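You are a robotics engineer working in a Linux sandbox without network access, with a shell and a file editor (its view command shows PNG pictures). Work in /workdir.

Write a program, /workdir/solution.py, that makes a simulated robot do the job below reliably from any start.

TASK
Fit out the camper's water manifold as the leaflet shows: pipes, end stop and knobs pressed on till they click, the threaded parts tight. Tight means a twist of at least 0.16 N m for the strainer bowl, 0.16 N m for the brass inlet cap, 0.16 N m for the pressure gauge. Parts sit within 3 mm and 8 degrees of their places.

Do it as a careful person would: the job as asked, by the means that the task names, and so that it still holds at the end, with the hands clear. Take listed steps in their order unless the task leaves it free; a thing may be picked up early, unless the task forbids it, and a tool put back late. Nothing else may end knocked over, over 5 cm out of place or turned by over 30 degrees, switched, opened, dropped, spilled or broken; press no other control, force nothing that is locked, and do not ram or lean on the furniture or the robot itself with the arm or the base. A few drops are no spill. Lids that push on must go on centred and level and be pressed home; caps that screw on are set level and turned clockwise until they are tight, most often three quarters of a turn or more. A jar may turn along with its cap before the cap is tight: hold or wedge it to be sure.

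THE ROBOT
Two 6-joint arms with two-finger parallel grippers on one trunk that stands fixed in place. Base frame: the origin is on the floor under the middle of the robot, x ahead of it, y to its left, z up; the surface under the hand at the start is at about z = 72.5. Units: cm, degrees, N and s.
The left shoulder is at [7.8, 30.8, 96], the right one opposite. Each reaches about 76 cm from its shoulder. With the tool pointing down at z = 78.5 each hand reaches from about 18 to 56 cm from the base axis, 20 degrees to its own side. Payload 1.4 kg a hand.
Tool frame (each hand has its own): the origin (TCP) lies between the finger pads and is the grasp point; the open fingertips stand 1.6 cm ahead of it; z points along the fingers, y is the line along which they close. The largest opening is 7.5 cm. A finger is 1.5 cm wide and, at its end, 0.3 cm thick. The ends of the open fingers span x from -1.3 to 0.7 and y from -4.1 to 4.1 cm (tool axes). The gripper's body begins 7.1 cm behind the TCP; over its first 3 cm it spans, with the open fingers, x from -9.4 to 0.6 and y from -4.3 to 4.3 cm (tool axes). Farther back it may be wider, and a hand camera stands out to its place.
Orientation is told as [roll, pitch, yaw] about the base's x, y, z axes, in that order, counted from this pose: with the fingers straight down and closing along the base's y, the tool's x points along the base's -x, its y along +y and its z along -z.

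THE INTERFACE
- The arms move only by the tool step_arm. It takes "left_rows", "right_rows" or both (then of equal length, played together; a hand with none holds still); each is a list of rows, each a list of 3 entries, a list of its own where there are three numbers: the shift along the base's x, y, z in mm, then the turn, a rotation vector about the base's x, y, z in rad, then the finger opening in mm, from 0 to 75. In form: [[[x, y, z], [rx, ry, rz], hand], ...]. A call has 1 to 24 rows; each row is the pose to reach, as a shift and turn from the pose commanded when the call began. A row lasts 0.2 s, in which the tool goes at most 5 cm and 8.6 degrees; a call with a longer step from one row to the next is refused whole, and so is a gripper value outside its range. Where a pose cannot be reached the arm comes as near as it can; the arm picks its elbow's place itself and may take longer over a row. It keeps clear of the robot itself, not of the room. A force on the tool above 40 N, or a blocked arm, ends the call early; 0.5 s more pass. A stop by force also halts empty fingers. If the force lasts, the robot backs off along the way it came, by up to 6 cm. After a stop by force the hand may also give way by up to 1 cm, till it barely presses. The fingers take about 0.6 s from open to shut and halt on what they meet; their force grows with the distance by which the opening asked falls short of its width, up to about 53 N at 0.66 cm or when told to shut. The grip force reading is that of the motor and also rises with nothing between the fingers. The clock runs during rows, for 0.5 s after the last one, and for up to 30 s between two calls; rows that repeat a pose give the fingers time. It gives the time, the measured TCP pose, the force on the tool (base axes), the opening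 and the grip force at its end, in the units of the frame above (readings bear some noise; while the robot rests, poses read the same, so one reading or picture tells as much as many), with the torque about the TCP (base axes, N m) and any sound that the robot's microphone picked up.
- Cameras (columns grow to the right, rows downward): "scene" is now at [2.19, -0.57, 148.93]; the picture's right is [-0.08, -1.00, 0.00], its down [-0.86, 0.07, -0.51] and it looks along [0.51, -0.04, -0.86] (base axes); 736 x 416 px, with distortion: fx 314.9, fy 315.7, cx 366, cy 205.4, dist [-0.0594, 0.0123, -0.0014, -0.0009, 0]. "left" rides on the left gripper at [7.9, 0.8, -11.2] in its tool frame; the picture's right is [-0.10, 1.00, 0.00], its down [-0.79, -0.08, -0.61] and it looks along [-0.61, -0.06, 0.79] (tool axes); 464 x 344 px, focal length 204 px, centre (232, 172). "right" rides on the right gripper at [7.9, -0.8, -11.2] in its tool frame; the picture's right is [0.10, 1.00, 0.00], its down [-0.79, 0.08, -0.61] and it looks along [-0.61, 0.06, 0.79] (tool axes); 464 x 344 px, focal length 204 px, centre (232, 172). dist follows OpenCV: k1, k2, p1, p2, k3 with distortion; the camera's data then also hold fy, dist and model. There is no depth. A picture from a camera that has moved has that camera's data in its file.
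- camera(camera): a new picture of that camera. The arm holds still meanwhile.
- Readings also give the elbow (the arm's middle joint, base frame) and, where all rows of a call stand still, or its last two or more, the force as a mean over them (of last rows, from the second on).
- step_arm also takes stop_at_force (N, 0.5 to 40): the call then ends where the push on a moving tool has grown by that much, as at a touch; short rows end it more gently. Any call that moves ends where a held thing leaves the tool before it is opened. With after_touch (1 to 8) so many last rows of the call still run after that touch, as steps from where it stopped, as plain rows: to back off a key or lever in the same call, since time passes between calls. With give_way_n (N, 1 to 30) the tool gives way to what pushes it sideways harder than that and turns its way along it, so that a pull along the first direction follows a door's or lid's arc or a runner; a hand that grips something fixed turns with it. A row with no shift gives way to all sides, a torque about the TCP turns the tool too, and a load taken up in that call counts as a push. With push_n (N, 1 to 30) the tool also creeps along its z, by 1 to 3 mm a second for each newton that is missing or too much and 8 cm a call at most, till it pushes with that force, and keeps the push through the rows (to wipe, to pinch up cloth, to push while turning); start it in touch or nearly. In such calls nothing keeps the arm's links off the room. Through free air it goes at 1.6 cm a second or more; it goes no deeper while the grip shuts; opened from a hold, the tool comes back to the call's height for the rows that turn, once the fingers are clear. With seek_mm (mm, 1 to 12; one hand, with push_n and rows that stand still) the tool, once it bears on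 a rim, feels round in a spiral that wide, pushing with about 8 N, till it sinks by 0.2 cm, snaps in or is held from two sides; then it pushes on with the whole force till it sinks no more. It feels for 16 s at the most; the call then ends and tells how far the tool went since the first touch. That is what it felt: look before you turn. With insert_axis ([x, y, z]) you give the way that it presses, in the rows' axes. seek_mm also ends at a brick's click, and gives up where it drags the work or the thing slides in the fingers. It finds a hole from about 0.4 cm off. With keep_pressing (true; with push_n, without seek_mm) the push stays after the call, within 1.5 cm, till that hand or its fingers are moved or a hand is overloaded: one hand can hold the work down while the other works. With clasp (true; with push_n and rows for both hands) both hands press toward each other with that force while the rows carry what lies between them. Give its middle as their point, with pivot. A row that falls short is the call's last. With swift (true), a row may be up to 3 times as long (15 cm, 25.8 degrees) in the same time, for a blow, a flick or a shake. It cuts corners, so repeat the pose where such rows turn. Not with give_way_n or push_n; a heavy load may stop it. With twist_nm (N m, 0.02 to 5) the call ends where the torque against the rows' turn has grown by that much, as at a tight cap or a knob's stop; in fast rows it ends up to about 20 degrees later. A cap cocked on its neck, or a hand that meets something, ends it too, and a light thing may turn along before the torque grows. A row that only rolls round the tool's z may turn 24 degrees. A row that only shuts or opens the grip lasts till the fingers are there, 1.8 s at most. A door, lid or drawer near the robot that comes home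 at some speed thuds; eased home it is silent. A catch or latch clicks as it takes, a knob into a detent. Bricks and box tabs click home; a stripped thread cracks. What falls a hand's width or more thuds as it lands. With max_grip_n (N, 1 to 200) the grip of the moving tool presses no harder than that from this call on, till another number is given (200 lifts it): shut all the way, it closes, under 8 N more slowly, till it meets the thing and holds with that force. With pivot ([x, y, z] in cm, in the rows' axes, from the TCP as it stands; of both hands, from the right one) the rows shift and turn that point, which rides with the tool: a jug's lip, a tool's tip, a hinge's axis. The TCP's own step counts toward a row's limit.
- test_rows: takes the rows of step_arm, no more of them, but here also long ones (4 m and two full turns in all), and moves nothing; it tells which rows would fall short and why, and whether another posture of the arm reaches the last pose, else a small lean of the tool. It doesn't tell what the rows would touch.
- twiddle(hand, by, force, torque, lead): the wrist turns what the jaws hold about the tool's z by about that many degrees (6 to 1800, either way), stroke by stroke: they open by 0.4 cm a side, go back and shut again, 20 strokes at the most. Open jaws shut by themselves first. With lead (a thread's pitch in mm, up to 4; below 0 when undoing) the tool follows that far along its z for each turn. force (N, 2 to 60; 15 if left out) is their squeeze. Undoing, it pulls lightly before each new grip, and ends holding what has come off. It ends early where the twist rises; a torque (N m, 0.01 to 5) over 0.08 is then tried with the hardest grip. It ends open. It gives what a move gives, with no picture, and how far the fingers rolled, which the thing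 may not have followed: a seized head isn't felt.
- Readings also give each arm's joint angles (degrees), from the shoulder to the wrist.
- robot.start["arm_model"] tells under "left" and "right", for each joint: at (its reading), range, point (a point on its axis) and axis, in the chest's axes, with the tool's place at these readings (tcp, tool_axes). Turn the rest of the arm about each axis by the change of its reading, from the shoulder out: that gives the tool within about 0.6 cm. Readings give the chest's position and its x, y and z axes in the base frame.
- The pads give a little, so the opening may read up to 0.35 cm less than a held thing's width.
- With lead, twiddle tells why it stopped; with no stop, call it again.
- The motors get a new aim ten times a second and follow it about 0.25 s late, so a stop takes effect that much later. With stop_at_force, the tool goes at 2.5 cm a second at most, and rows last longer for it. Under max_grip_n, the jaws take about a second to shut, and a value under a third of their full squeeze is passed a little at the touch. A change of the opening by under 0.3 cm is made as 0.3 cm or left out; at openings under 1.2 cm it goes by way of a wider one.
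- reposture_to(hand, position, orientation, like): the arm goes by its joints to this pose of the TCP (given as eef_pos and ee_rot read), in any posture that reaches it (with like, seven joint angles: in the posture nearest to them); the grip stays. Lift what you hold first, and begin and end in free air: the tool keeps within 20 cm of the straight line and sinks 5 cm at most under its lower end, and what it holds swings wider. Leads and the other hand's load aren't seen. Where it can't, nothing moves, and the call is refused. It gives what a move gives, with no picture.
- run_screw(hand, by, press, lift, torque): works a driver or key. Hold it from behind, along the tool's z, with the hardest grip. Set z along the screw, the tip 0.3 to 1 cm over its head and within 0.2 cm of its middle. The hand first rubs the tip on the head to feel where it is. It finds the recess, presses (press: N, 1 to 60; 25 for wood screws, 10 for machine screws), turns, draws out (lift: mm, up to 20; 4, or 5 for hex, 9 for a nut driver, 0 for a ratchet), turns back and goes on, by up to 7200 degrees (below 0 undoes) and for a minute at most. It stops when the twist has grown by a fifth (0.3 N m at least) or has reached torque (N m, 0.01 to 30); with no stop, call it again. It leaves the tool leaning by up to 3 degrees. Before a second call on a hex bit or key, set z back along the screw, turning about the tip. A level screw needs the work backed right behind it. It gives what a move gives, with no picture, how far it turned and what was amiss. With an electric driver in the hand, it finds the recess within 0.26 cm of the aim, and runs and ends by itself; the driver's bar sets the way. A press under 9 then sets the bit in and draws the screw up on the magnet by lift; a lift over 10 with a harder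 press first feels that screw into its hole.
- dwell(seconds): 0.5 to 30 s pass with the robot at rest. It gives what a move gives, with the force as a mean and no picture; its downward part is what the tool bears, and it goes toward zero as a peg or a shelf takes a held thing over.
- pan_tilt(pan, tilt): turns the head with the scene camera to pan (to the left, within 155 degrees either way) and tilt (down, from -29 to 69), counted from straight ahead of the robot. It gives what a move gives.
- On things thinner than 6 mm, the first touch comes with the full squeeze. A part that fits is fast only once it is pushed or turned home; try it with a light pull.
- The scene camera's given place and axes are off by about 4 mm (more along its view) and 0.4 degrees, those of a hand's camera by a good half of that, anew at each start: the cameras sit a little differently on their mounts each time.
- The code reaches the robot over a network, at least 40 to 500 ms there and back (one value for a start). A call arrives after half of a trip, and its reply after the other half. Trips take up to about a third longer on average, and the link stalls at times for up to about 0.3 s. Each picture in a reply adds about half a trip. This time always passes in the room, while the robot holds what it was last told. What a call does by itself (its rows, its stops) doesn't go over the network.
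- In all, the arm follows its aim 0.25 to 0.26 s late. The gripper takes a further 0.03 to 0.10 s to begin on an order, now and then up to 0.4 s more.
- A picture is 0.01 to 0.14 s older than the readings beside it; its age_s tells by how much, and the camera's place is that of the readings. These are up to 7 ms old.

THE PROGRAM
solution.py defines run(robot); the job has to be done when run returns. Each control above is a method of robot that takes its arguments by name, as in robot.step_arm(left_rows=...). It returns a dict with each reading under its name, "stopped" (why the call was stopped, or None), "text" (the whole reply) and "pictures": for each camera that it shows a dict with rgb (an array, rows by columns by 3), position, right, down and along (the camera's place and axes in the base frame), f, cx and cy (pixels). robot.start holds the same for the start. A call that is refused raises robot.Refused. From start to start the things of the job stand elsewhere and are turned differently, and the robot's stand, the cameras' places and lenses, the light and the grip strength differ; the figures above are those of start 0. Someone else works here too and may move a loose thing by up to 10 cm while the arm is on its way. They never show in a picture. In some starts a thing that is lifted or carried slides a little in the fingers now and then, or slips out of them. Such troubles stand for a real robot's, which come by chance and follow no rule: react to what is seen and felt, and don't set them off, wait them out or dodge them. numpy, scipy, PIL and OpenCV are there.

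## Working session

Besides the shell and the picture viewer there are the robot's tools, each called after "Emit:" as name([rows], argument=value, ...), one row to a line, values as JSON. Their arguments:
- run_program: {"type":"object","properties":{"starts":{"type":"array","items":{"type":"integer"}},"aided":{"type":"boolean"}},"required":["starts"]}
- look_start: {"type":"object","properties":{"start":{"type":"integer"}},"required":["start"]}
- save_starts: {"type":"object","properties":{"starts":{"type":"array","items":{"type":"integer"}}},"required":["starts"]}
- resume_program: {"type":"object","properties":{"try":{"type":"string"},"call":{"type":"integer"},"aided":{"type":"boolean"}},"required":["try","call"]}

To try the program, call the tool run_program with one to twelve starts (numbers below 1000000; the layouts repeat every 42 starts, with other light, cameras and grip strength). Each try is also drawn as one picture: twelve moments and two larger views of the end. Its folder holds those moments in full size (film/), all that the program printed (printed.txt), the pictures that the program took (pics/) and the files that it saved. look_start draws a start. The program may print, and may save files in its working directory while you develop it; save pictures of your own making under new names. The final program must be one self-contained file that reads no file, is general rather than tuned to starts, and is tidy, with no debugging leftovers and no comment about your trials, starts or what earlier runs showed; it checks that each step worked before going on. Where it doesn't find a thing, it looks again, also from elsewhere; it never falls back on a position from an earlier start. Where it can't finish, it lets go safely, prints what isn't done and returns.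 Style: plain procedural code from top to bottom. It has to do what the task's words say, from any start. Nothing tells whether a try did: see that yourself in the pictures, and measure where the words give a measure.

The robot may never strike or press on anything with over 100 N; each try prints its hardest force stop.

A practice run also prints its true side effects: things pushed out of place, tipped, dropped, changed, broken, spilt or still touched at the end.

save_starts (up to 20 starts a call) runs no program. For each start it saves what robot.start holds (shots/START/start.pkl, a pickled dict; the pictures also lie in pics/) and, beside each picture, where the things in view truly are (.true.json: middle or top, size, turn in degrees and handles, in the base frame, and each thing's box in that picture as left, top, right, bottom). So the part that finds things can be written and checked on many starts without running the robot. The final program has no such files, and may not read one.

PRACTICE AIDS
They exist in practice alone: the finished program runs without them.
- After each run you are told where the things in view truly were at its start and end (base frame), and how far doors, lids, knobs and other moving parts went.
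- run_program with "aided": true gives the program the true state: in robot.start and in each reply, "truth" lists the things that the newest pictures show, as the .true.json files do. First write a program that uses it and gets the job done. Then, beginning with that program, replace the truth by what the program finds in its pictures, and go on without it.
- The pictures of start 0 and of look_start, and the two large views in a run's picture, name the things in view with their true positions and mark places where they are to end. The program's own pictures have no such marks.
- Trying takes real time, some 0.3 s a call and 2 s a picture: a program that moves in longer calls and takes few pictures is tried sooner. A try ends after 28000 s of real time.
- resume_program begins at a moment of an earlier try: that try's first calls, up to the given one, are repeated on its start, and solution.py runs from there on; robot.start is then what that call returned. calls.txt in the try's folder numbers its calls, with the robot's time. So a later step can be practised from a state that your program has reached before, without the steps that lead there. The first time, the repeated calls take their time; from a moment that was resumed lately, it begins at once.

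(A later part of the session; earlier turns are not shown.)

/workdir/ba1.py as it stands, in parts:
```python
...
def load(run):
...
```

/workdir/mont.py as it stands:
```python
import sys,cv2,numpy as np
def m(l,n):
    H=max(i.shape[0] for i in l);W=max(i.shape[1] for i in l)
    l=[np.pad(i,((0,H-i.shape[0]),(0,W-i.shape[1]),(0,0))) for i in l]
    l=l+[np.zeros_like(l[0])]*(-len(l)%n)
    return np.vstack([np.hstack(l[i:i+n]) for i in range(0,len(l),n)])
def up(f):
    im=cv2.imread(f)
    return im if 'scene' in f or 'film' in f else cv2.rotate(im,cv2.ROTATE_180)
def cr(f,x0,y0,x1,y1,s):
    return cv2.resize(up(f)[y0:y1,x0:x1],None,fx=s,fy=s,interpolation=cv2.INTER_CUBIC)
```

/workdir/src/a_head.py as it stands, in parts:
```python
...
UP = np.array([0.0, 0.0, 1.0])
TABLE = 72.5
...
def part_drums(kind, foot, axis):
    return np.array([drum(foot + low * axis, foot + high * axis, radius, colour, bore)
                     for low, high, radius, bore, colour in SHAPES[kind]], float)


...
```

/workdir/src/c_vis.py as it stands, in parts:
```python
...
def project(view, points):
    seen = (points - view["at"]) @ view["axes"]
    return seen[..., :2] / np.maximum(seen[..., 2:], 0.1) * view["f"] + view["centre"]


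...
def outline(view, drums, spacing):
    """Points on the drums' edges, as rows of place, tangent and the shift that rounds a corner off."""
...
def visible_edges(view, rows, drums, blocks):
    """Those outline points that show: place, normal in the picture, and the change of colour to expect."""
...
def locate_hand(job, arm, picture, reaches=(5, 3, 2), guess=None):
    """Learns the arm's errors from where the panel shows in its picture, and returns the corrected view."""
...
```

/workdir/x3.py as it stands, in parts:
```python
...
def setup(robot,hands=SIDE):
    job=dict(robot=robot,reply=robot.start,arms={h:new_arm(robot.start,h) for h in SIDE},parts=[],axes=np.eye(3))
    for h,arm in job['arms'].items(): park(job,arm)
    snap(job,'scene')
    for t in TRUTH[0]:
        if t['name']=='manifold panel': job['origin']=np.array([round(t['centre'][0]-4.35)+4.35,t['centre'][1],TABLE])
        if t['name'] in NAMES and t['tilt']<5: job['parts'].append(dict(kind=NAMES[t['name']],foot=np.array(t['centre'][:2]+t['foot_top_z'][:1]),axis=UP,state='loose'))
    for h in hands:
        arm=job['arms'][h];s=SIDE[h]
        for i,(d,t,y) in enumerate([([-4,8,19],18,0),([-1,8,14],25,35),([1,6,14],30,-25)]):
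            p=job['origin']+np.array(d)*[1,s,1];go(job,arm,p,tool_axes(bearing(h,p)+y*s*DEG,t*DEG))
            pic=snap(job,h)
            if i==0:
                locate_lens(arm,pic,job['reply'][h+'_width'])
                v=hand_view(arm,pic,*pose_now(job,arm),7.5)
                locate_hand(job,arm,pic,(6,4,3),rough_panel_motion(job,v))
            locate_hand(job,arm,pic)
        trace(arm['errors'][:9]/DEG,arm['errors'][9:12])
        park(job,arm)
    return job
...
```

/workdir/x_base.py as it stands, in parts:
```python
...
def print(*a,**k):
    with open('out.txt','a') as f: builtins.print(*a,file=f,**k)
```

View /workdir/start0/pics/000_scene.png

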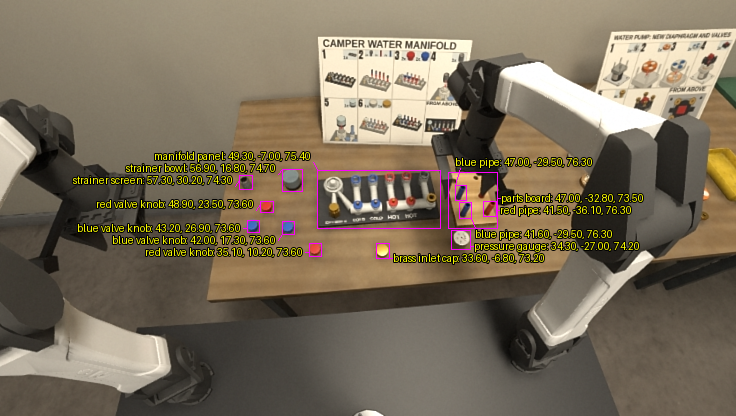

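```bash
cd /workdir && ls runs runs/007_start21 runs/007_start21/pics; python -c "
import pickle
f=open('runs/007_start21/log.pkl','rb');d=pickle.load(f)
for t in d['truth']: print(t)
"; cat feas.py
```

```text
runs:
002_start1
004_start0
005_start17
005_start3
005_start8
006_start21
007_start21

runs/007_start21:
calls.txt
film
film.png
log.pkl
pics
printed.txt
solution.py

runs/007_start21/pics:
000_left.json
000_left.png
000_right.json
000_right.png
000_scene.json
000_scene.png
004_scene.json
004_scene.png
{'name': 'strainer screen', 'centre': [29.1, 27.3, 74.3], 'size': [2.6, 2.6, 3.6], 'yaw': -62.0, 'tilt': 0, 'foot_top_z': [72.5, 76.1]}
{'name': 'blue pipe', 'centre': [42.1, -24.5, 76.3], 'size': [1.6, 1.6, 6.5], 'yaw': -76.0, 'tilt': 0, 'foot_top_z': [73.1, 79.6]}
{'name': 'blue valve knob', 'centre': [36.4, 22.8, 73.6], 'size': [3.0, 3.0, 2.2], 'yaw': -90.0, 'tilt': 0, 'foot_top_z': [72.5, 74.7]}
{'name': 'blue pipe', 'centre': [47.3, -23.2, 76.3], 'size': [1.6, 1.6, 6.5], 'yaw': -76.0, 'tilt': 0, 'foot_top_z': [73.1, 79.6]}
{'name': 'blue valve knob', 'centre': [34.4, 31.6, 73.6], 'size': [3.0, 3.0, 2.2], 'yaw': -109.0, 'tilt': 0, 'foot_top_z': [72.5, 74.7]}
{'name': 'red pipe', 'centre': [43.7, -30.9, 76.3], 'size': [1.6, 1.6, 6.5], 'yaw': -76.0, 'tilt': 0, 'foot_top_z': [73.1, 79.6]}
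{'name': 'red valve knob', 'centre': [40.8, 30.8, 73.6], 'size': [3.0, 3.0, 2.2], 'yaw': -54.0, 'tilt': 0, 'foot_top_z': [72.5, 74.7]}
{'name': 'red pipe', 'centre': [48.9, -29.6, 76.3], 'size': [1.6, 1.6, 6.5], 'yaw': -76.0, 'tilt': 0, 'foot_top_z': [73.1, 79.6]}
{'name': 'red valve knob', 'centre': [50.2, 39.7, 73.6], 'size': [3.0, 3.0, 2.2], 'yaw': -156.0, 'tilt': 0, 'foot_top_z': [72.5, 74.7]}
{'name': 'end stop', 'centre': [60.8, -28.9, 73.5], 'size': [2.3, 2.3, 3.8], 'yaw': 126.0, 'tilt': 81, 'foot_top_z': [71.9, 75.1]}
{'name': 'strainer bowl', 'centre': [63.7, 10.4, 74.7], 'size': [4.9, 4.9, 4.4], 'yaw': 4.0, 'tilt': 0, 'foot_top_z': [72.5, 76.9]}
{'name': 'brass inlet cap', 'centre': [34.2, -17.4, 73.2], 'size': [3.3, 3.3, 1.5], 'yaw': -22.0, 'tilt': 0, 'foot_top_z': [72.5, 74.0]}
{'name': 'pressure gauge', 'centre': [37.4, -1.2, 74.2], 'size': [4.2, 4.2, 3.5], 'yaw': 111.0, 'tilt': 0, 'foot_top_z': [72.5, 76.0]}
{'name': 'pump head', 'centre': [37.5, -60.0, 75.0], 'size': [10.3, 7.8, 5.0], 'yaw': -90.0, 'tilt': 0, 'foot_top_z': [72.5, 77.5]}
{'name': 'furred valve plate', 'centre': [49.5, -61.0, 73.1], 'size': [5.8, 5.8, 1.2], 'yaw': -90.0, 'tilt': 0, 'foot_top_z': [72.5, 73.7]}
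from ba1 import *
import glob
from x_base import DOWN
M0,plate=model(G)
def layout(s):
    seen={}
    for f in glob.glob(f'shots/{s}/pics/*.true.json'):
        for t in json.load(open(f))['things']: seen[(t['name'],tuple(t['centre']))]=t
    return list(seen.values())
def dist(P,M):
    W=M[:,3:6]-M[:,:3];L=np.linalg.norm(W,axis=1);W=W/L[:,None];d=P[:,None]-M[:,:3];z=(d*W).sum(2)
    r=np.linalg.norm(d-z[...,None]*W,axis=2)-M[:,6];z=np.abs(z-L/2)-L/2
    return (np.hypot(np.maximum(r,0),np.maximum(z,0))+np.minimum(np.maximum(r,z),0)).min(1)
if __name__=='__main__':
 for s in range(40):
    T=layout(s);pn=[t for t in T if t['name']=='manifold panel']
    if not pn: continue
    c=np.array(pn[0]['centre'][:2]+[TABLE]);M=M0.copy();M[:,:3]+=c;M[:,3:6]+=c
    out=[]
    for t in T:
        if t['size'][0]>5: continue
        O=np.vstack([M]+[post(*u['centre'][:2],*u['foot_top_z'],u['size'][0]/2,RED) for u in T if u is not t and u['size'][0]<5])
        ok={}
        for h in SIDE:
            for th in range(0,60,4):
                for dy in range(-90,91,15):
                    a=np.arctan2(t['centre'][1]-30*SIDE[h],t['centre'][0]-6)+np.radians(dy)
                    R=rz(a)@ry(-np.radians(th))@DOWN;g=np.array(t['centre'][:2]+[t['foot_top_z'][1]-.6 if t['tilt']<20 else 73.7])
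                    p=g-R@[0,0,.9]
                    q=ik(h,p,R)
                    if q is None or q[2]<np.radians(-76.24+12): continue
                    cam=p+R@[8.6,.8*SIDE[h],-12.1]
                    if cam[2]-1.9>TABLE+.3 and dist(cam[None],O)[0]>2.2: ok.setdefault(h,set()).add(th)
        if not ok or min(min(v) for v in ok.values())>=36: out.append(f"{t['name']} {t['centre'][:2]} r={min(np.hypot(t['centre'][0]-6,t['centre'][1]-30*k) for k in(1,-1)):.1f} "+(str({h[0]:(min(v),max(v)) for h,v in ok.items()}) if ok else 'NONE'))
    print(s,c[:2],out)
```

View /workdir/runs/007_start21/pics/004_scene.png

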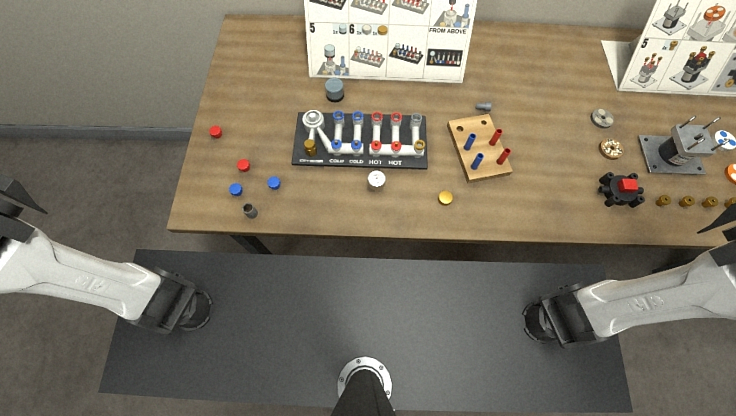

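```bash
cd /workdir && cat runs/007_start21/calls.txt; cat shots/21/pics/*scene.true.json | python -c "
import json,sys
for t in json.load(sys.stdin)['things']: print(t['name'],t['centre'])"; ls shots/21/pics
```

```text
1 3.5 s step_arm
2 6.4 s step_arm
3 6.8 s camera
strainer screen [29.1, 27.3, 74.3]
blue pipe [42.1, -24.5, 76.3]
blue valve knob [36.4, 22.8, 73.6]
blue pipe [47.3, -23.2, 76.3]
blue valve knob [34.4, 31.6, 73.6]
red pipe [43.7, -30.9, 76.3]
red valve knob [40.8, 30.8, 73.6]
red pipe [48.9, -29.6, 76.3]
red valve knob [50.2, 39.7, 73.6]
end stop [60.8, -28.9, 73.5]
strainer bowl [63.7, 10.4, 74.7]
brass inlet cap [34.2, -17.4, 73.2]
pressure gauge [37.4, -1.2, 74.2]
pump head [37.5, -60.0, 75.0]
manifold panel [49.4, 3.0, 75.4]
furred valve plate [49.5, -61.0, 73.1]
000_left.json
000_left.png
000_left.true.json
000_right.json
000_right.png
000_right.true.json
000_scene.json
000_scene.png
000_scene.true.json
```

```bash
cd /workdir && python - <<'E'
s=open('x3.py').read()
s=s.replace("""    for t in TRUTH[0]:
        if t['name']=='manifold panel': job['origin']=np.array([round(t['centre'][0]-4.35)+4.35,t['centre'][1],TABLE])
""","""    for t in TRUTH[0]+robot.start['truth']:
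        if t['name']=='manifold panel': job['origin']=np.array([round(t['centre'][0]-4.35)+4.35,t['centre'][1],TABLE])
    if 'origin' not in job: job['origin']=np.array([49.35,3,TABLE])
    for t in TRUTH[0]:
""")
open('x3.py','w').write(s)
E
cat > bx.sh <<'E'
cat src/a_head.py src/dev.py src/b_kin.py src/c_vis.py src/d_move.py x3.py $1 > solution.py
E
sh bx.sh x3a.py
```

```text
(no output)
```

Emit:
run_program(starts=[21], aided=true)

```text
start 21: the program ran to its end; ended at 771 s after 276 calls; force stops 0; side effects: none; picture: runs/008_start21/film.png
truly, at the start (base frame, cm): strainer screen middle [29.1, 27.3, 74.3], turned -62.0 degrees; blue pipe middle [42.1, -24.5, 76.3], turned -76.0 degrees; blue valve knob middle [36.4, 22.8, 73.6], turned -90.0 degrees; blue pipe middle [47.3, -23.2, 76.3], turned -76.0 degrees; blue valve knob middle [34.4, 31.6, 73.6], turned -109.0 degrees; red pipe middle [43.7, -30.9, 76.3], turned -76.0 degrees; red valve knob middle [40.8, 30.8, 73.6], turned -54.0 degrees; red pipe middle [48.9, -29.6, 76.3], turned -76.0 degrees; red valve knob middle [50.2, 39.7, 73.6], turned -156.0 degrees; end stop middle [60.8, -28.9, 73.5], turned 126.0 degrees; strainer bowl middle [63.7, 10.4, 74.7], turned 4.0 degrees; brass inlet cap middle [34.2, -17.4, 73.2], turned -22.0 degrees; pressure gauge middle [37.4, -1.2, 74.2], turned 111.0 degrees; pump head middle [37.5, -60.0, 75.0], turned -90.0 degrees; manifold panel middle [49.4, 3.0, 75.4], turned -90.0 degrees; furred valve plate middle [49.5, -61.0, 73.1], turned -90.0 degrees
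truly, at the end (base frame, cm): strainer screen middle [29.1, 27.3, 74.3], turned -62.0 degrees; blue pipe middle [53.3, 8.5, 79.5], turned -55.0 degrees; blue valve knob middle [45.5, 8.5, 78.5], turned -109.0 degrees; blue pipe middle [53.3, 3.8, 79.4], turned -49.0 degrees; blue valve knob middle [45.5, 3.7, 78.5], turned -148.0 degrees; red pipe middle [53.3, -0.9, 79.5], turned -37.0 degrees; red valve knob middle [44.1, 26.7, 73.6], turned -52.0 degrees; red pipe middle [53.3, -5.6, 79.5], turned -50.0 degrees; red valve knob middle [45.5, -1.0, 78.5], turned 152.0 degrees; end stop middle [60.8, -28.9, 73.5], turned 126.0 degrees; strainer bowl middle [63.7, 10.4, 74.7], turned 4.0 degrees; brass inlet cap middle [34.2, -17.4, 73.2], turned -22.0 degrees; pressure gauge middle [37.4, -1.2, 74.2], turned 111.0 degrees; pump head middle [37.5, -60.0, 75.0], turned -90.0 degrees; furred valve plate middle [49.5, -61.0, 73.1], turned -90.0 degrees
```

```bash
cd /workdir && head -150 runs/008_start21/out.txt | cut -c1-330
```

```text
[5] lens 0.97 [-0.06 -0.09 -0.01  0.    0.    0.  ]
[5] locate left 0.84 422 play [ 0.01 -0.   -0.    0.    0.    0.  ]
[5] locate left 0.86 434 play [ 0.  0. -0.  0. -0. -0.]
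[7] locate left 0.95 433 play [ 0.09 -0.03 -0.02 -0.    0.02 -0.03]
[9] locate left 0.9 484 play [-0.08 -0.03 -0.02 -0.    0.04 -0.02]
[9] [ 0.47 -0.13 -1.67  2.03  0.89  0.52  0.23  0.23  0.5 ] [ 0.74 -0.25  0.46]
[12] lens 1.0 [ 0.14  0.11 -0.42  0.    0.    0.  ]
[12] locate right 0.94 462 play [-0.02 -0.   -0.    0.    0.    0.  ]
[12] locate right 0.94 464 play [-0.  0. -0.  0.  0.  0.]
[14] locate right 0.95 554 play [-0.04 -0.02 -0.02 -0.01  0.04 -0.05]
[16] locate right 0.87 425 play [ 0.1  -0.03 -0.01  0.02 -0.01  0.09]
[16] [-0.96 -0.46 -1.56  1.7   1.66  1.04  0.23  0.23  0.51] [ 0.66 -0.09  0.35]
[20]   settle [-0.86  0.21 -0.66]
[21] locate right 0.65 226 play [ 0.03  0.02  0.   -0.   -0.01  0.01]
[21] see blue pipe foot [ -6.96 -27.4    0.13] axis [-0.02  0.06 57.3 ] 0.69 109 | err mm [ 2.89  1.06 -4.19] tilt 0 [73.1, 79.6]
[22]   settle [-0.01 -0.23  0.02]
[23] locate right 0.74 207 play [0.07 0.02 0.03 0.02 0.03 0.04]
[23] see2 blue pipe foot [ -6.81 -27.4    0.05] axis [ 0.    0.02 57.3 ] 0.7 140 | err mm [ 4.44  1.06 -4.98] tilt 0 [73.1, 79.6]
[24]    >> {'max_grip_n': 200} [] [41.79, -24.2, 79.5] F [-0.4, 0.2, 0.2] M [-0.01, -0.05, 0.0] w 1.48 54.7
[24] in hand [ 2.35 -0.    5.63] [-0.5   0.   -0.86]
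[28]   settle [ 0.94 -0.51  3.23]
[29] locate right 0.92 254 play [-0.03  0.    0.02  0.08 -0.03  0.08]
[29] held blue pipe foot [3.78 5.14 6.33] axis [ 3.41  2.85 57.12] 0.87 123 moved [ 2.62  0.25 -1.64] | err mm [ 3.26  2.97 -7.31] tilt 0 [79.5, 86.0]
[30]   settle [ 0.87 -0.57 -3.56]
[31]   settle [-1.03 -1.47 -6.06]
[32]   settle [0.67 1.53 5.84]
[33] locate right 0.92 240 play [-0.07 -0.    0.01  0.02 -0.01  0.08]
[33] held blue pipe foot [4.25 5.71 5.98] axis [-0.15  0.12 57.3 ] 0.88 122 moved [-0.47 -0.02  0.62] | err mm [ 4.94  4.15 -6.74] tilt 5 [79.1, 85.7]
[34]   settle [-0.48 -0.73 -1.7 ]
[35]   settle [-0.68 -1.93 -4.7 ]
[36]   settle [1.02 1.77 6.4 ]
[37] locate right 0.91 242 play [-0.    0.03  0.02  0.02 -0.01  0.04]
[37] held blue pipe foot [4.12 5.77 5.97] axis [-0.23 -0.07 57.3 ] 0.88 122 moved [-0.04  0.    0.18] | err mm [ 4.58  3.62 -6.78] tilt 5 [79.1, 85.7]
[38] z0.0 blue pipe foot [4.11 5.68 5.27] axis [-0.23 -0.07 57.3 ] [1.3, 0.3, 0.5] | err mm [ 5.44  3.78 -6.76] tilt 5 [78.4, 85.0]
[39] z-0.4 blue pipe foot [4.1  5.63 4.9 ] axis [-0.31 -0.13 57.29] [1.4, 1.4, 1.5] | err mm [ 5.35  3.22 -7.54] tilt 6 [78.1, 84.7]
[40] z-0.8 blue pipe foot [4.14 5.68 4.72] axis [-0.39 -0.19 57.29] [0.0, -1.0, 0.9] | err mm [ 4.69  3.73 -7.25] tilt 6 [77.9, 84.6]
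[41] z-1.2 blue pipe foot [4.22 5.67 4.44] axis [-0.63 -0.37 57.29] [0.6, 1.0, 1.3] | err mm [ 5.32  2.5  -8.15] tilt 6 [77.6, 84.3]
[42] z-1.6 blue pipe foot [4.28 5.78 4.35] axis [-0.71 -0.43 57.29] [-2.0, -1.3, 0.6] | err mm [ 4.85  3.52 -7.98] tilt 6 [77.6, 84.2]
[43] z-2.0 blue pipe foot [4.28 5.77 4.31] axis [-0.71 -0.42 57.29] [-3.5, -2.9, 5.1] | err mm [ 4.86  3.49 -8.39] tilt 6 [77.6, 84.2]
[44] z-2.4 blue pipe foot [4.24 5.82 4.32] axis [-0.87 -0.55 57.29] [1.5, 1.8, 7.6] | err mm [ 4.36  3.89 -8.26] tilt 6 [77.6, 84.2]
[45] z-2.8 blue pipe foot [4.26 5.78 4.29] axis [-0.87 -0.55 57.29] [0.1, 0.5, 9.4] | err mm [ 4.65  3.5  -8.56] tilt 6 [77.6, 84.2]
[46] z-3.2 blue pipe foot [4.29 5.77 4.29] axis [-0.95 -0.61 57.28] [-0.3, -1.0, 9.1] | err mm [ 4.91  3.32 -8.56] tilt 6 [77.6, 84.2]
[47] z-3.6 blue pipe foot [4.26 5.78 4.25] axis [-1.03 -0.66 57.28] [-3.0, -2.0, 9.3] | err mm [ 4.57  3.46 -9.04] tilt 6 [77.6, 84.2]
[48] z-4.0 blue pipe foot [4.28 5.79 4.22] axis [-1.11 -0.73 57.28] [-2.4, -1.5, 10.9] | err mm [ 4.71  3.49 -9.34] tilt 7 [77.6, 84.2]
[49] z-4.4 blue pipe foot [4.26 5.77 3.21] axis [-1.08 -0.61 57.28] [-2.0, -2.1, 7.9] | err mm [ 4.51  4.37 -8.45] tilt 6 [76.5, 83.2]
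[50] z-4.8 blue pipe foot [4.28 5.76 3.18] axis [-1.08 -0.61 57.28] [-1.3, -0.3, 9.0] | err mm [ 4.7   4.27 -8.75] tilt 6 [76.5, 83.2]
[51] locate right 0.86 320 play [-0.02 -0.12 -0.03  0.1   0.05  0.09]
[51] held blue pipe foot [4.26 5.73 3.42] axis [-0.97 -0.48 57.29] 0.84 65 moved [ 0.29 -0.08 -0.65] | err mm [ 4.51  4.02 -6.33] tilt 6 [76.5, 83.2]
[52]    >> {'max_grip_n': 200} [] [52.45, 9.24, 81.92] F [0.5, 1.0, 1.3] M [-0.04, 0.05, 0.02] w 2.96 0.0
[54] locate right 0.89 257 play [-0.02  0.08  0.03 -0.04 -0.02 -0.  ]
[54] END blue pipe foot [4.32 5.77 3.02] axis [ 0.38  0.16 57.29] 0.9 119 | err mm [ 3.92  2.81 -7.3 ] tilt 0 [76.2, 82.7]
[58]   settle [-0.63  0.17 -0.96]
[59] locate right 0.85 244 play [ 0.01 -0.   -0.03 -0.05  0.01 -0.05]
[59] see blue pipe foot [ -1.85 -26.15   0.07] axis [-0.02  0.05 57.3 ] 0.73 123 | err mm [ 1.94  0.54 -4.77] tilt 0 [73.1, 79.6]
[60]   settle [0.41 0.26 1.01]
[61] locate right 0.78 190 play [ 0.02 -0.02 -0.01 -0.02  0.06 -0.02]
[61] see2 blue pipe foot [ -1.61 -26.06   0.  ] axis [ 0.02 -0.   57.3 ] 0.72 155 | err mm [ 4.39  1.38 -5.48] tilt 0 [73.1, 79.6]
[62]    >> {'max_grip_n': 200} [] [46.96, -22.77, 79.68] F [0.1, 0.0, 0.8] M [0.0, 0.01, 0.0] w 1.48 54.9
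[62] in hand [ 2.44 -0.    5.77] [-0.5   0.   -0.87]
[66]   settle [-1.87 -0.48 -5.22]
[67]   settle [ 1.33 -0.38  3.38]
[68] locate right 0.9 342 play [-0.02  0.02  0.   -0.03 -0.04  0.03]
[68] held blue pipe foot [3.97 0.58 6.4 ] axis [ 2.72  2.45 57.18] 0.89 126 moved [ 2.3   0.13 -1.08] | err mm [ 3.74  2.22 -6.59] tilt 0 [79.6, 86.1]
[69]   settle [1.12 0.82 0.32]
[70]   settle [ 0.42 -1.78 -0.68]
[71]   settle [0.62 1.72 1.92]
[72] locate right 0.9 348 play [ 0.02  0.01  0.   -0.03  0.01  0.06]
[72] held blue pipe foot [4.03 0.98 5.58] axis [ 0.82  1.07 57.28] 0.85 122 moved [ 0.44 -0.07 -0.25] | err mm [ 4.31  2.43 -6.67] tilt 4 [78.7, 85.3]
[73]   settle [ 1.59 -0.07  1.  ]
[74]   settle [-0.61  0.43  0.4 ]
[75] locate right 0.88 357 play [ 0.05  0.03 -0.   -0.05 -0.01  0.04]
[75] held blue pipe foot [3.93 0.89 5.4 ] axis [ 0.63  0.47 57.29] 0.77 110 moved [0.17 0.01 0.11] | err mm [ 4.16  3.15 -6.46] tilt 5 [78.5, 85.2]
[76] touch blue pipe foot [4.11 0.96 4.7 ] axis [-0.13 -0.02 57.3 ] [0.4, 1.0, 1.0] | err mm [ 4.49  2.6  -7.54] tilt 6 [77.9, 84.5]
[77]    >> {'push_n': 25, 'seek_mm': 4, 'insert_axis': [0, 0, -1]} ['the right tool went since the first touch: [0.5, 0.34, -0.56]', 'heard: snap', 'stopped in row 5 (right hand): it sank and bears again, or is held from two sides; the commanded pose is now the measured one'] [52.71, 4.83, 83.21] F [1.4, 1.6, 3.2] M [-0.05, -0.1
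[77] seek blue pipe foot [4.54 1.45 2.89] axis [-0.47 -0.2  57.29] [1.4, 1.6, 3.2] | err mm [ 5.63  6.4  -7.63] tilt 0 [76.1, 82.6]
[78] locate right 0.87 415 play [-0.15 -0.02  0.    0.01  0.04  0.09]
[78] held blue pipe foot [4.45 1.16 2.93] axis [ 0.92  0.35 57.29] 0.79 55 moved [ 1.74  0.33 -1.42] | err mm [ 5.51  3.84 -7.21] tilt 0 [76.1, 82.6]
[79]    >> {'max_grip_n': 200} [] [52.69, 4.81, 83.16] F [0.5, 1.0, -0.5] M [-0.04, 0.0, 0.0] w 2.96 0.1
[81] locate right 0.9 373 play [-0.08  0.06  0.03 -0.02 -0.02  0.02]
[81] END blue pipe foot [4.42 1.15 2.87] axis [ 0.18 -0.12 57.3 ] 0.88 114 | err mm [ 4.78  3.48 -7.77] tilt 0 [76.1, 82.6]
[85]   settle [-3.84 -1.45 -5.66]
[86]   settle [2.36 1.85 1.44]
[87]   settle [0.36 0.95 0.04]
[88] locate right 0.72 92 play [ 0.08 -0.03 -0.02 -0.02  0.09 -0.04]
[88] see red pipe foot [ -5.73 -33.97   0.18] axis [-0.02  0.07 57.3 ] 0.66 93 | err mm [ 1.2  -0.66 -3.71] tilt 0 [73.1, 79.6]
[89]   settle [0.84 0.27 0.22]
[90] locate right 0.59 67 play [ 0.1  -0.02 -0.    0.01  0.1  -0.01]
[90] see2 red pipe foot [ -5.45 -33.97   0.12] axis [ 0.02 -0.03 57.3 ] 0.63 104 | err mm [ 4.01 -0.68 -4.34] tilt 0 [73.1, 79.6]
[91]    >> {'max_grip_n': 200} [] [43.11, -30.81, 79.57] F [0.7, 0.8, -0.7] M [0.0, -0.02, -0.01] w 1.48 54.5
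[91] in hand [ 2.39 -0.    5.69] [-0.5   0.   -0.87]
[95]   settle [ 0.71  0.55 -1.43]
[96] locate right 0.88 421 play [ 0.05 -0.02 -0.02 -0.01 -0.03 -0.02]
[96] held red pipe foot [ 3.91 -3.89  5.96] axis [ 2.97  2.25 57.17] 0.85 118 moved [ 1.49  0.14 -0.6 ] | err mm [ 4.3   2.37 -6.92] tilt 0 [79.1, 85.7]
[97]   settle [1.4  0.25 0.26]
[98]   settle [-1.2  -0.45 -0.94]
[99]   settle [-1.5  -0.65 -1.44]
[100] locate right 0.86 442 play [ 0.05  0.01  0.   -0.   -0.03 -0.01]
[100] held red pipe foot [ 3.82 -3.97  5.21] axis [ 1.38  1.05 57.27] 0.82 116 moved [-0.14 -0.07  0.31] | err mm [ 4.46  2.87 -7.45] tilt 3 [78.4, 84.9]
[101]   settle [0.39 0.1  1.03]
[102] locate right 0.86 425 play [-0.03  0.   -0.   -0.02  0.02  0.02]
[102] held red pipe foot [ 4.02 -3.97  5.5 ] axis [ 1.7   1.02 57.26] 0.85 121 moved [ 0.73  0.06 -0.38] | err mm [ 4.67  2.9  -6.47] tilt 5 [78.6, 85.3]
[103] z0.0 red pipe foot [ 4.14 -3.85  4.61] axis [ 0.26  0.12 57.3 ] [2.8, 1.2, 1.0] | err mm [ 5.01  3.61 -6.41] tilt 6 [77.6, 84.3]
[104] z-0.4 red pipe foot [ 4.16 -3.8   4.46] axis [-0.05 -0.14 57.3 ] [3.3, 2.7, 0.5] | err mm [ 5.08  3.97 -5.87] tilt 7 [77.5, 84.1]
[105] z-0.8 red pipe foot [ 4.14 -3.79  4.29] axis [-0.14 -0.19 57.3 ] [2.1, 1.0, 0.3] | err mm [ 4.83  4.   -6.64] tilt 7 [77.4, 84.0]
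[106] z-1.2 red pipe foot [ 4.23 -3.79  4.28] axis [-0.32 -0.29 57.29] [1.3, 0.3, -0.3] | err mm [ 5.62  3.95 -6.74] tilt 7 [77.4, 84.0]
[107] z-1.6 red pipe foot [ 4.17 -3.72  4.17] axis [-0.41 -0.33 57.29] [0.2, -0.4, 0.3] | err mm [ 4.99  3.57 -6.83] tilt 7 [77.3, 84.0]
[108] z-2.0 red pipe foot [ 4.18 -3.72  3.91] axis [-0.5  -0.38 57.29] [0.4, 0.5, 1.5] | err mm [ 5.03  3.59 -7.41] tilt 7 [77.0, 83.7]
[109] z-2.4 red pipe foot [ 4.2  -3.74  3.6 ] axis [-0.41 -0.34 57.29] [0.0, 1.1, 3.5] | err mm [ 5.26  3.46 -7.51] tilt 7 [76.7, 83.4]
[110] z-2.8 red pipe foot [ 4.24 -3.76  3.57] axis [-0.5  -0.39 57.29] [-0.1, -0.1, 5.7] | err mm [ 5.61  3.19 -7.8 ] tilt 7 [76.7, 83.4]
[111] z-3.2 red pipe foot [ 4.26 -3.79  3.54] axis [-0.5  -0.39 57.29] [-1.6, -0.2, 7.7] | err mm [ 5.81  2.87 -8.1 ] tilt 7 [76.7, 83.4]
[112] z-3.6 red pipe foot [ 4.23 -3.74  3.52] axis [-0.5  -0.39 57.29] [-1.8, -1.2, 9.1] | err mm [ 5.51  3.38 -7.3 ] tilt 7 [76.7, 83.4]
[113] z-4.0 red pipe foot [ 4.19 -3.69  3.5 ] axis [-0.5  -0.39 57.29] [-2.9, -2.6, 10.4] | err mm [ 5.12  3.87 -7.5 ] tilt 7 [76.7, 83.4]
[114] z-4.4 red pipe foot [ 4.22 -3.69  3.47] axis [-0.64 -0.56 57.29] [-3.7, -2.1, 11.6] | err mm [ 5.29  3.79 -7.77] tilt 7 [76.7, 83.4]
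[115] z-4.8 red pipe foot [ 4.25 -3.72  3.42] axis [-0.63 -0.56 57.29] [-4.0, -2.6, 12.4] | err mm [ 5.68  3.49 -8.27] tilt 7 [76.7, 83.4]
[116] locate right 0.89 495 play [-0.03 -0.18 -0.04  0.12  0.04  0.06]
[116] held red pipe foot [ 4.22 -3.75  3.62] axis [-0.52 -0.58 57.29] 0.83 68 moved [ 0.31  0.03 -0.3 ] | err mm [ 5.43  3.18 -6.3 ] tilt 7 [76.7, 83.4]
[117]    >> {'max_grip_n': 200} [] [52.14, -0.55, 81.24] F [-1.1, -0.5, 1.4] M [-0.02, 0.04, 0.0] w 2.96 0.0
[119] locate right 0.84 379 play [ 0.03  0.08  0.03 -0.03 -0.03 -0.  ]
[119] END red pipe foot [ 4.31 -3.69  3.05] axis [ 0.15  0.18 57.3 ] 0.87 110 | err mm [ 3.69  2.16 -6.98] tilt 0 [76.2, 82.7]
[123]   settle [ 0.3  -0.17  1.68]
[124] locate right 0.72 66 play [ 0.07 -0.05 -0.04 -0.05  0.11 -0.06]
[124] see red pipe foot [ -0.01 -32.59   0.6 ] axis [ 0.02 -0.07 57.3 ] 0.7 120 | err mm [7.4  0.03 0.46] tilt 0 [73.1, 79.6]
[125]   settle [-0.37  1.01  1.27]
[126] locate right 0.67 53 play [-0.03 -0.03 -0.03 -0.04  0.03 -0.03]
[126] see2 red pipe foot [  0.06 -32.56   0.79] axis [-0.01 -0.02 57.3 ] 0.64 141 | err mm [8.06 0.37 2.45] tilt 0 [73.1, 79.6]
[127]    >> {'max_grip_n': 200} [] [48.77, -29.32, 80.14] F [0.8, 0.4, -0.1] M [-0.02, 0.03, 0.02] w 1.44 55.2
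[127] in hand [2.42 0.   5.46] [-0.5  -0.   -0.86]
[131]   settle [-0.7   0.61  0.43]
[132] locate right 0.85 441 play [ 0.06  0.01 -0.   -0.03  0.04  0.01]
[132] held red pipe foot [ 3.76 -8.57  6.19] axis [-0.47  0.65 57.29] 0.71 98 moved [ 1.19 -0.16 -1.35] | err mm [5.86 3.66 1.44] tilt 1 [78.5, 85.1]
[133]   settle [2.99 1.46 0.07]
[134]   settle [2.69 0.96 0.77]
[135]   settle [-1.21  0.46  1.07]
[136] locate right 0.86 461 play [-0.06  0.   -0.02 -0.05 -0.06 -0.02]
[136] held red pipe foot [ 3.91 -8.7   5.69] axis [-0.08  0.09 57.3 ] 0.63 87 moved [-0.26  0.05 -1.7 ] | err mm [4.57 3.07 2.41] tilt 0 [77.9, 84.4]
[137]   settle [ 0.81 -1.53  2.59]
[138]   settle [0.51 0.37 2.59]
[139]   settle [ 1.11 -0.63  2.59]
[140] locate right 0.86 454 play [ 0.02 -0.02 -0.01 -0.   -0.04  0.02]
[140] held red pipe foot [ 4.08 -8.58  5.78] axis [-0.57 -0.42 57.29] 0.67 92 moved [-0.77  0.1  -0.83] | err mm [5.01 2.92 3.34] tilt 0 [77.9, 84.4]
[141] touch red pipe foot [ 4.4  -8.31  4.83] axis [-0.97 -0.51 57.29] [-2.7, -1.1, 0.5] | err mm [3.93 3.63 2.8 ] tilt 0 [77.0, 83.5]
[142]    >> {'push_n': 25, 'seek_mm': 4, 'insert_axis': [0, 0, -1]} ['the right tool went since the first touch: [0.05, -0.06, -0.01]'] [53.33, -4.69, 83.36] F [-3.4, -1.5, 9.2] M [-0.06, 0.16, 0.03] w 1.44 55.3
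[142] seek red pipe foot [ 4.76 -8.14  3.94] axis [-3.89 -2.71 57.1 ] [-3.4, -1.5, 9.2] | err mm [4.87 3.02 1.78] tilt 1 [76.2, 82.7]
[143] locate right 0.93 496 play [-0.1  -0.17 -0.09 -0.04  0.09  0.04]
[143] held red pipe foot [ 4.55 -8.28  4.18] axis [-1.2  -2.25 57.24] 0.79 70 moved [ 2.96  0.38 -2.42] | err mm [4.31 1.88 4.27] tilt 1 [76.2, 82.7]
[144]    >> {'max_grip_n': 200} [] [52.38, -5.37, 81.05] F [0.6, 0.7, 1.3] M [0.05, -0.01, 0.04] w 2.92 0.0
[146] locate right 0.89 565 play [ 0.1   0.1   0.03 -0.05 -0.06 -0.08]
[146] END red pipe foot [ 4.51 -8.31  4.29] axis [-0.43 -0.13 57.29] 0.63 105 | err mm [5.39 2.83 5.36] tilt 0 [76.2, 82.7]
[151]   settle [-1.25 -0.18 -1.35]
[152] locate left 0.28 47 play [0. 0. 0. 0. 0. 0.]
```

View /workdir/runs/008_start21/film.png

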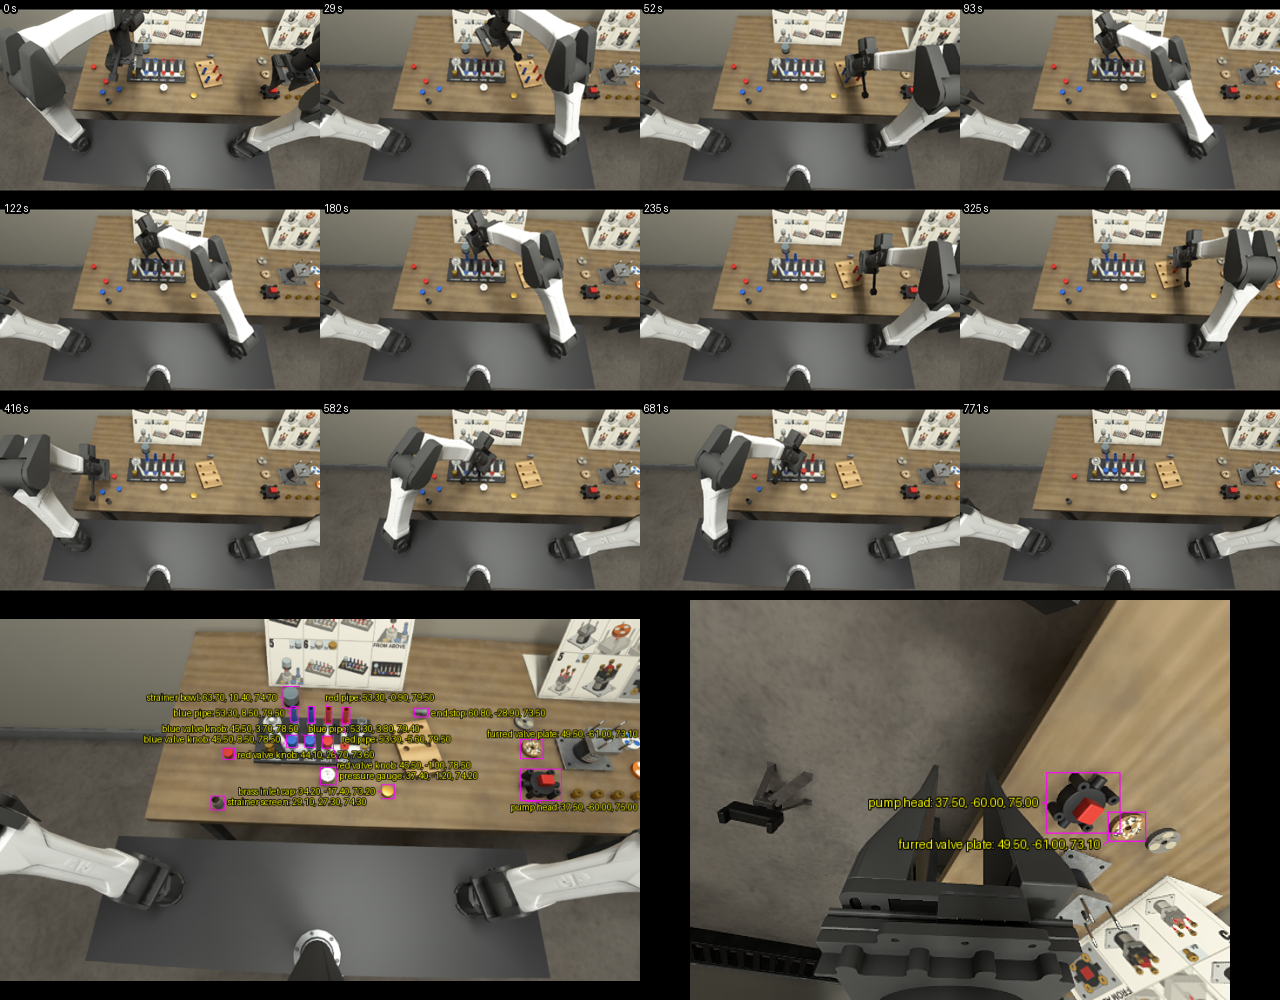

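```bash
cd /workdir && tail -n +150 runs/008_start21/out.txt | grep -v "settle\|locate" | sed -e 's/axis \[[^]]*\]//' -e 's/  */ /g' | awk 'NR<4 || NR>24' | cut -c1-260
```

```text
[152] see red knob foot [-8.55 27.8 0. ] 0.0 0 | err mm [-33. 41. 0.] tilt 0 [72.5, 74.7]
[154] see2 red knob foot [-8.55 27.8 0. ] 0.0 0 | err mm [-33. 41. 0.] tilt 0 [72.5, 74.7]
[155] >> {'max_grip_n': 200} [] [40.22, 30.65, 75.41] F [0.2, 0.6, -0.6] M [0.01, 0.01, 0.0] w 0.0 42.0
[191] see2 red knob foot [ 0.53 36.77 -0.28] 0.79 171 | err mm [-3.2 0.74 -2.76] tilt 0 [72.5, 74.7]
[192] >> {'max_grip_n': 200} [] [49.74, 40.01, 75.58] F [-0.2, -0.1, -0.1] M [0.01, 0.02, -0.02] w 2.89 55.0
[192] in hand [ 0.78 -0. 2.56] [-0.5 0. -0.86]
[197] held red knob foot [-3.66 -3.84 6.34] 0.52 70 moved [-0.06 -0.38 -0.4 ] | err mm [ 0.52 -0.1 -4.56] tilt 1 [79.3, 81.5]
[201] held red knob foot [-3.75 -4.02 5.66] 0.6 75 moved [ 0.15 -0.03 0.7 ] | err mm [ 0.43 -0.56 -5.42] tilt 3 [78.6, 81.0]
[205] held red knob foot [-3.64 -3.82 5.78] 0.57 73 moved [-0.15 0.04 0.04] | err mm [ 0.96 -0.18 -5.18] tilt 1 [78.8, 81.1]
[206] touch red knob foot [-3.66 -3.93 5.11] [-3.2, 2.2, -0.8] | err mm [ 0.85 -1.22 -5.92] tilt 1 [78.2, 80.4]
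[207] >> {'push_n': 25, 'seek_mm': 4, 'insert_axis': [0, 0, -1]} ['the left tool went since the first touch: [0.01, 0.02, -0.02]'] [44.95, -1.61, 80.63] F [-7.6, 6.0, 9.8] M [0.03, 0.0, 0.06] w 2.89 55.2
[207] seek red knob foot [-3.63 -3.87 4.14] [-7.6, 6.0, 9.8] | err mm [ 2.2 0.46 -7.58] tilt 0 [77.4, 79.6]
[208] held red knob foot [-3.74 -3.97 4.38] 0.44 61 moved [ 0.43 0.17 -0.63] | err mm [ 0.05 -0.41 -5.2 ] tilt 0 [77.4, 79.6]
[209] >> {'max_grip_n': 200} [] [45.15, -1.73, 79.38] F [-0.9, -0.6, 2.1] M [0.0, 0.06, 0.0] w 4.25 0.1
[211] END red knob foot [-3.8 -3.99 4.4 ] 0.51 107 | err mm [ 0.4 -0.56 -5.03] tilt 0 [77.4, 79.6]
[217] see blue knob foot [-14.93 28.7 -0.36] 0.96 174 | err mm [ 0.19 0.97 -3.59] tilt 0 [72.5, 74.7]
[219] see2 blue knob foot [-14.82 28.63 -0.37] 0.84 183 | err mm [ 1.34 0.3 -3.69] tilt 0 [72.5, 74.7]
[220] >> {'max_grip_n': 200} [] [33.69, 31.56, 75.44] F [-1.5, 0.4, -0.1] M [-0.03, 0.01, -0.01] w 2.89 54.4
[220] in hand [0.54 0. 2.57] [-0.5 -0. -0.87]
[225] held blue knob foot [-3.73 0.77 6.45] 0.71 96 moved [-1.07 -0.65 1.21] | err mm [ 0.89 -0.99 -5.46] tilt 1 [79.5, 81.7]
[229] held blue knob foot [-3.77 0.65 5.71] 0.58 79 moved [-0.11 -0.06 0.34] | err mm [ 1.87 -1.56 -5.93] tilt 3 [78.7, 81.1]
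[233] held blue knob foot [-3.95 0.84 5.78] 0.56 75 moved [ 0.08 0.03 -0.08] | err mm [ 0.99 -0.64 -6.22] tilt 2 [78.8, 81.1]
[234] z0.0 blue knob foot [-3.76 0.83 5.75] [-2.2, 1.2, 0.3] | err mm [ 1.91 0.36 -6.47] tilt 2 [78.8, 81.1]
[235] z-0.4 blue knob foot [-3.73 0.73 5.42] [-0.7, 0.5, 1.0] | err mm [ 1.14 -0.64 -6.85] tilt 2 [78.5, 80.8]
[236] z-0.8 blue knob foot [-3.53 0.59 5.23] [-0.5, -0.3, 1.2] | err mm [ 1.12 -1. -6.7 ] tilt 2 [78.3, 80.6]
[237] z-1.2 blue knob foot [-3.45 0.62 5.03] [-2.4, 1.4, 3.2] | err mm [ 1.94 0.28 -6.69] tilt 2 [78.2, 80.5]
[238] z-1.6 blue knob foot [-3.5 0.57 5. ] [-0.9, 0.5, 4.4] | err mm [ 1.35 -0.21 -6.98] tilt 2 [78.2, 80.5]
[239] z-2.0 blue knob foot [-3.47 0.62 4.95] [-2.1, 1.0, 7.8] | err mm [ 1.64 0.28 -7.48] tilt 2 [78.2, 80.5]
[240] z-2.4 blue knob foot [-3.45 0.56 4.93] [-3.3, 1.3, 10.5] | err mm [ 1.85 -0.3 -7.68] tilt 2 [78.1, 80.5]
[241] z-2.8 blue knob foot [-3.47 0.52 4.91] [-3.7, 2.2, 11.5] | err mm [ 1.67 -0.72 -7.89] tilt 2 [78.1, 80.5]
[242] z-3.2 blue knob foot [-3.45 0.55 4.87] [-4.7, 2.2, 12.2] | err mm [ 1.88 -0.41 -8.28] tilt 2 [78.1, 80.5]
[243] z-3.6 blue knob foot [-3.47 0.52 4.83] [-5.3, 2.4, 15.8] | err mm [ 1.67 -0.72 -8.68] tilt 3 [78.1, 80.5]
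[244] z-4.0 blue knob foot [-3.44 0.53 4.77] [-5.6, 3.8, 16.7] | err mm [ 2. -0.53 -9.28] tilt 3 [78.1, 80.5]
[245] z-4.4 blue knob foot [-3.45 0.55 4.72] [-7.9, 4.0, 18.2] | err mm [ 1.9 -0.33 -9.77] tilt 4 [78.1, 80.5]
[246] z-4.8 blue knob foot [-3.44 0.51 4.67] [-7.6, 4.9, 22.6] | err mm [ 1.92 -0.76 -10.27] tilt 4 [78.0, 80.5]
[247] held blue knob foot [-3.43 0.49 5.01] 0.51 71 moved [ 0.03 0.05 -0.07] | err mm [ 2.27 -1.12 -6.87] tilt 4 [78.0, 80.5]
[248] >> {'max_grip_n': 200} [] [45.17, 2.86, 78.19] F [0.2, 0.8, 2.9] M [-0.06, 0.06, -0.02] w 4.29 0.0
[250] END blue knob foot [-3.66 0.78 4.59] 0.31 55 | err mm [ 1.64 0.74 -3.08] tilt 0 [77.4, 79.6]
[255] see blue knob foot [-12.94 19.86 -0.35] 0.93 169 | err mm [ 0.08 0.65 -3.54] tilt 0 [72.5, 74.7]
[257] see2 blue knob foot [-12.66 19.57 -0.21] 0.87 188 | err mm [ 2.87 -2.28 -2.12] tilt 0 [72.5, 74.7]
[258] >> {'max_grip_n': 200} [] [35.78, 22.45, 75.51] F [0.2, -0.3, 0.3] M [-0.03, 0.02, -0.01] w 2.89 54.8
[258] in hand [ 0.66 -0. 2.52] [-0.51 -0. -0.86]
[263] held blue knob foot [-3.86 5.55 6.44] 0.48 67 moved [ 0.52 -0.12 -1.11] | err mm [-0.29 0.66 -4.59] tilt 0 [79.4, 81.6]
[265] held blue knob foot [-3.74 5.52 5.75] 0.49 62 moved [-0.27 -0.19 0.22] | err mm [ 0.09 0.25 -4.46] tilt 1 [78.7, 80.9]
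[268] held blue knob foot [-3.82 5.45 5.97] 0.63 82 moved [ 0.96 0.33 -1.32] | err mm [-0.91 1.57 -4.29] tilt 1 [78.8, 81.1]
[269] touch blue knob foot [-3.88 5.49 5.14] [-0.2, -0.4, 3.2] | err mm [-1.37 0.96 -3.6 ] tilt 2 [78.0, 80.3]
[270] >> {'push_n': 25, 'seek_mm': 4, 'insert_axis': [0, 0, -1]} ['the left tool went since the first touch: [0.01, 0.04, -0.02]'] [44.95, 7.88, 80.41] F [-5.0, 2.4, 9.0] M [-0.01, 0.06, 0.01] w 2.89 54.8
[270] seek blue knob foot [-3.89 5.52 4.39] [-5.0, 2.4, 9.0] | err mm [-0.48 0.27 -5.06] tilt 1 [77.4, 79.7]
[271] held blue knob foot [-4.46 5.77 4.68] 0.4 69 moved [ 4.26 -1.09 -4.56] | err mm [-6.18 2.82 -2.15] tilt 1 [77.4, 79.7]
[272] >> {'max_grip_n': 200} [] [45.03, 7.83, 79.14] F [-1.1, 0.0, 1.2] M [0.04, 0.03, 0.0] w 4.29 0.1
[274] END blue knob foot [-4.59 5.83 4.86] 0.46 97 | err mm [-7.34 3.29 -0.38] tilt 0 [77.4, 79.6]
```

```bash
cd /workdir && cat > lab.py <<'E'
import os,sys,glob,json
for _f in sorted(glob.glob('/workdir/src/[a-z]_*.py'))[:1]+['/workdir/src/dev.py']+sorted(glob.glob('/workdir/src/[a-z]_*.py'))[1:]: exec(compile(open(_f).read(),_f,'exec'))
import mont
VERB=[0]
def trace(*a):
    if VERB[0]: print(*a)
def load(run):
    L={}
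    with open(glob.glob(f'/workdir/runs/{run}*/log.pkl')[0] if '_' not in run else f'/workdir/runs/{run}/log.pkl','rb') as f:
        while True:
            try: e=pickle.load(f);L[e['n']]=e
            except EOFError: return L
def view_of(e):
    job=copy.deepcopy(e['job']);return job,locate_hand(job,job['arms'][e['cam']],e['pic'])
def zoom(view,c,half=3.2,size=400,pts=(),rot=True):
    p=project(view,np.array(c,float));h=half*view['f']/np.linalg.norm(c-view['at']);s=size/2/h*(-1 if rot else 1)
    M=np.array([[s,0,size/2-s*p[0]],[0,s,size/2-s*p[1]]]);im=np.clip(cv2.warpAffine(view['image'],M,(size,size),flags=cv2.INTER_CUBIC),0,255).astype(np.uint8)[...,::-1].copy()
    for P,col in zip(pts,[(0,255,0),(255,0,255),(0,255,255),(255,255,0)]):
        if len(P):
            for u in project(view,P)@M[:,:2].T+M[:,2]: cv2.circle(im,(int(u[0]*16),int(u[1]*16)),12,col,-1,cv2.LINE_AA,4)
    return im
def edge_pts(view,kind,foot,axis):
    d=part_drums(kind,foot,axis);return visible_edges(view,outline(view,d,1.5),d,[])[0]
NAMES={'blue pipe':'blue pipe','red pipe':'red pipe','end stop':'end stop','blue valve knob':'blue knob','red valve knob':'red knob','strainer screen':'screen','strainer bowl':'bowl','brass inlet cap':'cap','pressure gauge':'gauge'}
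E
cat > t1.py <<'E'
from lab import *
L=load('008');C={}
for n,e in L.items():
    if e['cam']=='scene' or n<17: continue
    job,v=view_of(e)
    for t in e['truth']:
        if t['name'] in NAMES:
            c=np.array(t['centre']);p=project(v,c)
            if 25<p[0]<440 and 25<p[1]<320 and not v['covered'][int(p[1]),int(p[0])]: C.setdefault(NAMES[t['name']],[]).append((np.linalg.norm(c-v['at']),n,v,t))
ims=[]
for k,l in C.items():
    l.sort(key=lambda a:a[0])
    for d,n,v,t in [l[0],l[len(l)//8+1]][:2 if k in('blue knob','blue pipe','red knob') else 1]:
        c=np.array(t['centre']);print(k,n,d)
        ims.append(zoom(v,c,4 if 'pipe' in k or k=='bowl' else 2.8,360,[edge_pts(v,k,np.r_[c[:2],t['foot_top_z'][0]],UP)] if t['tilt']<3 else []))
cv2.imwrite('tmp/a.png',mont.m(ims,4))
E
python t1.py
```

```text
blue pipe 78 14.42637176064485
blue pipe 81 15.846255725533227
red pipe 61 12.495410169105178
end stop 126 26.651880298546615
bowl 51 25.663794950352322
red knob 197 14.627774000491385
red knob 211 15.23422590913529
blue knob 154 9.78301148396814
blue knob 257 14.591085771019829
cap 181 24.430629343106247
gauge 208 14.31106412502099
screen 257 7.923910616346618
```

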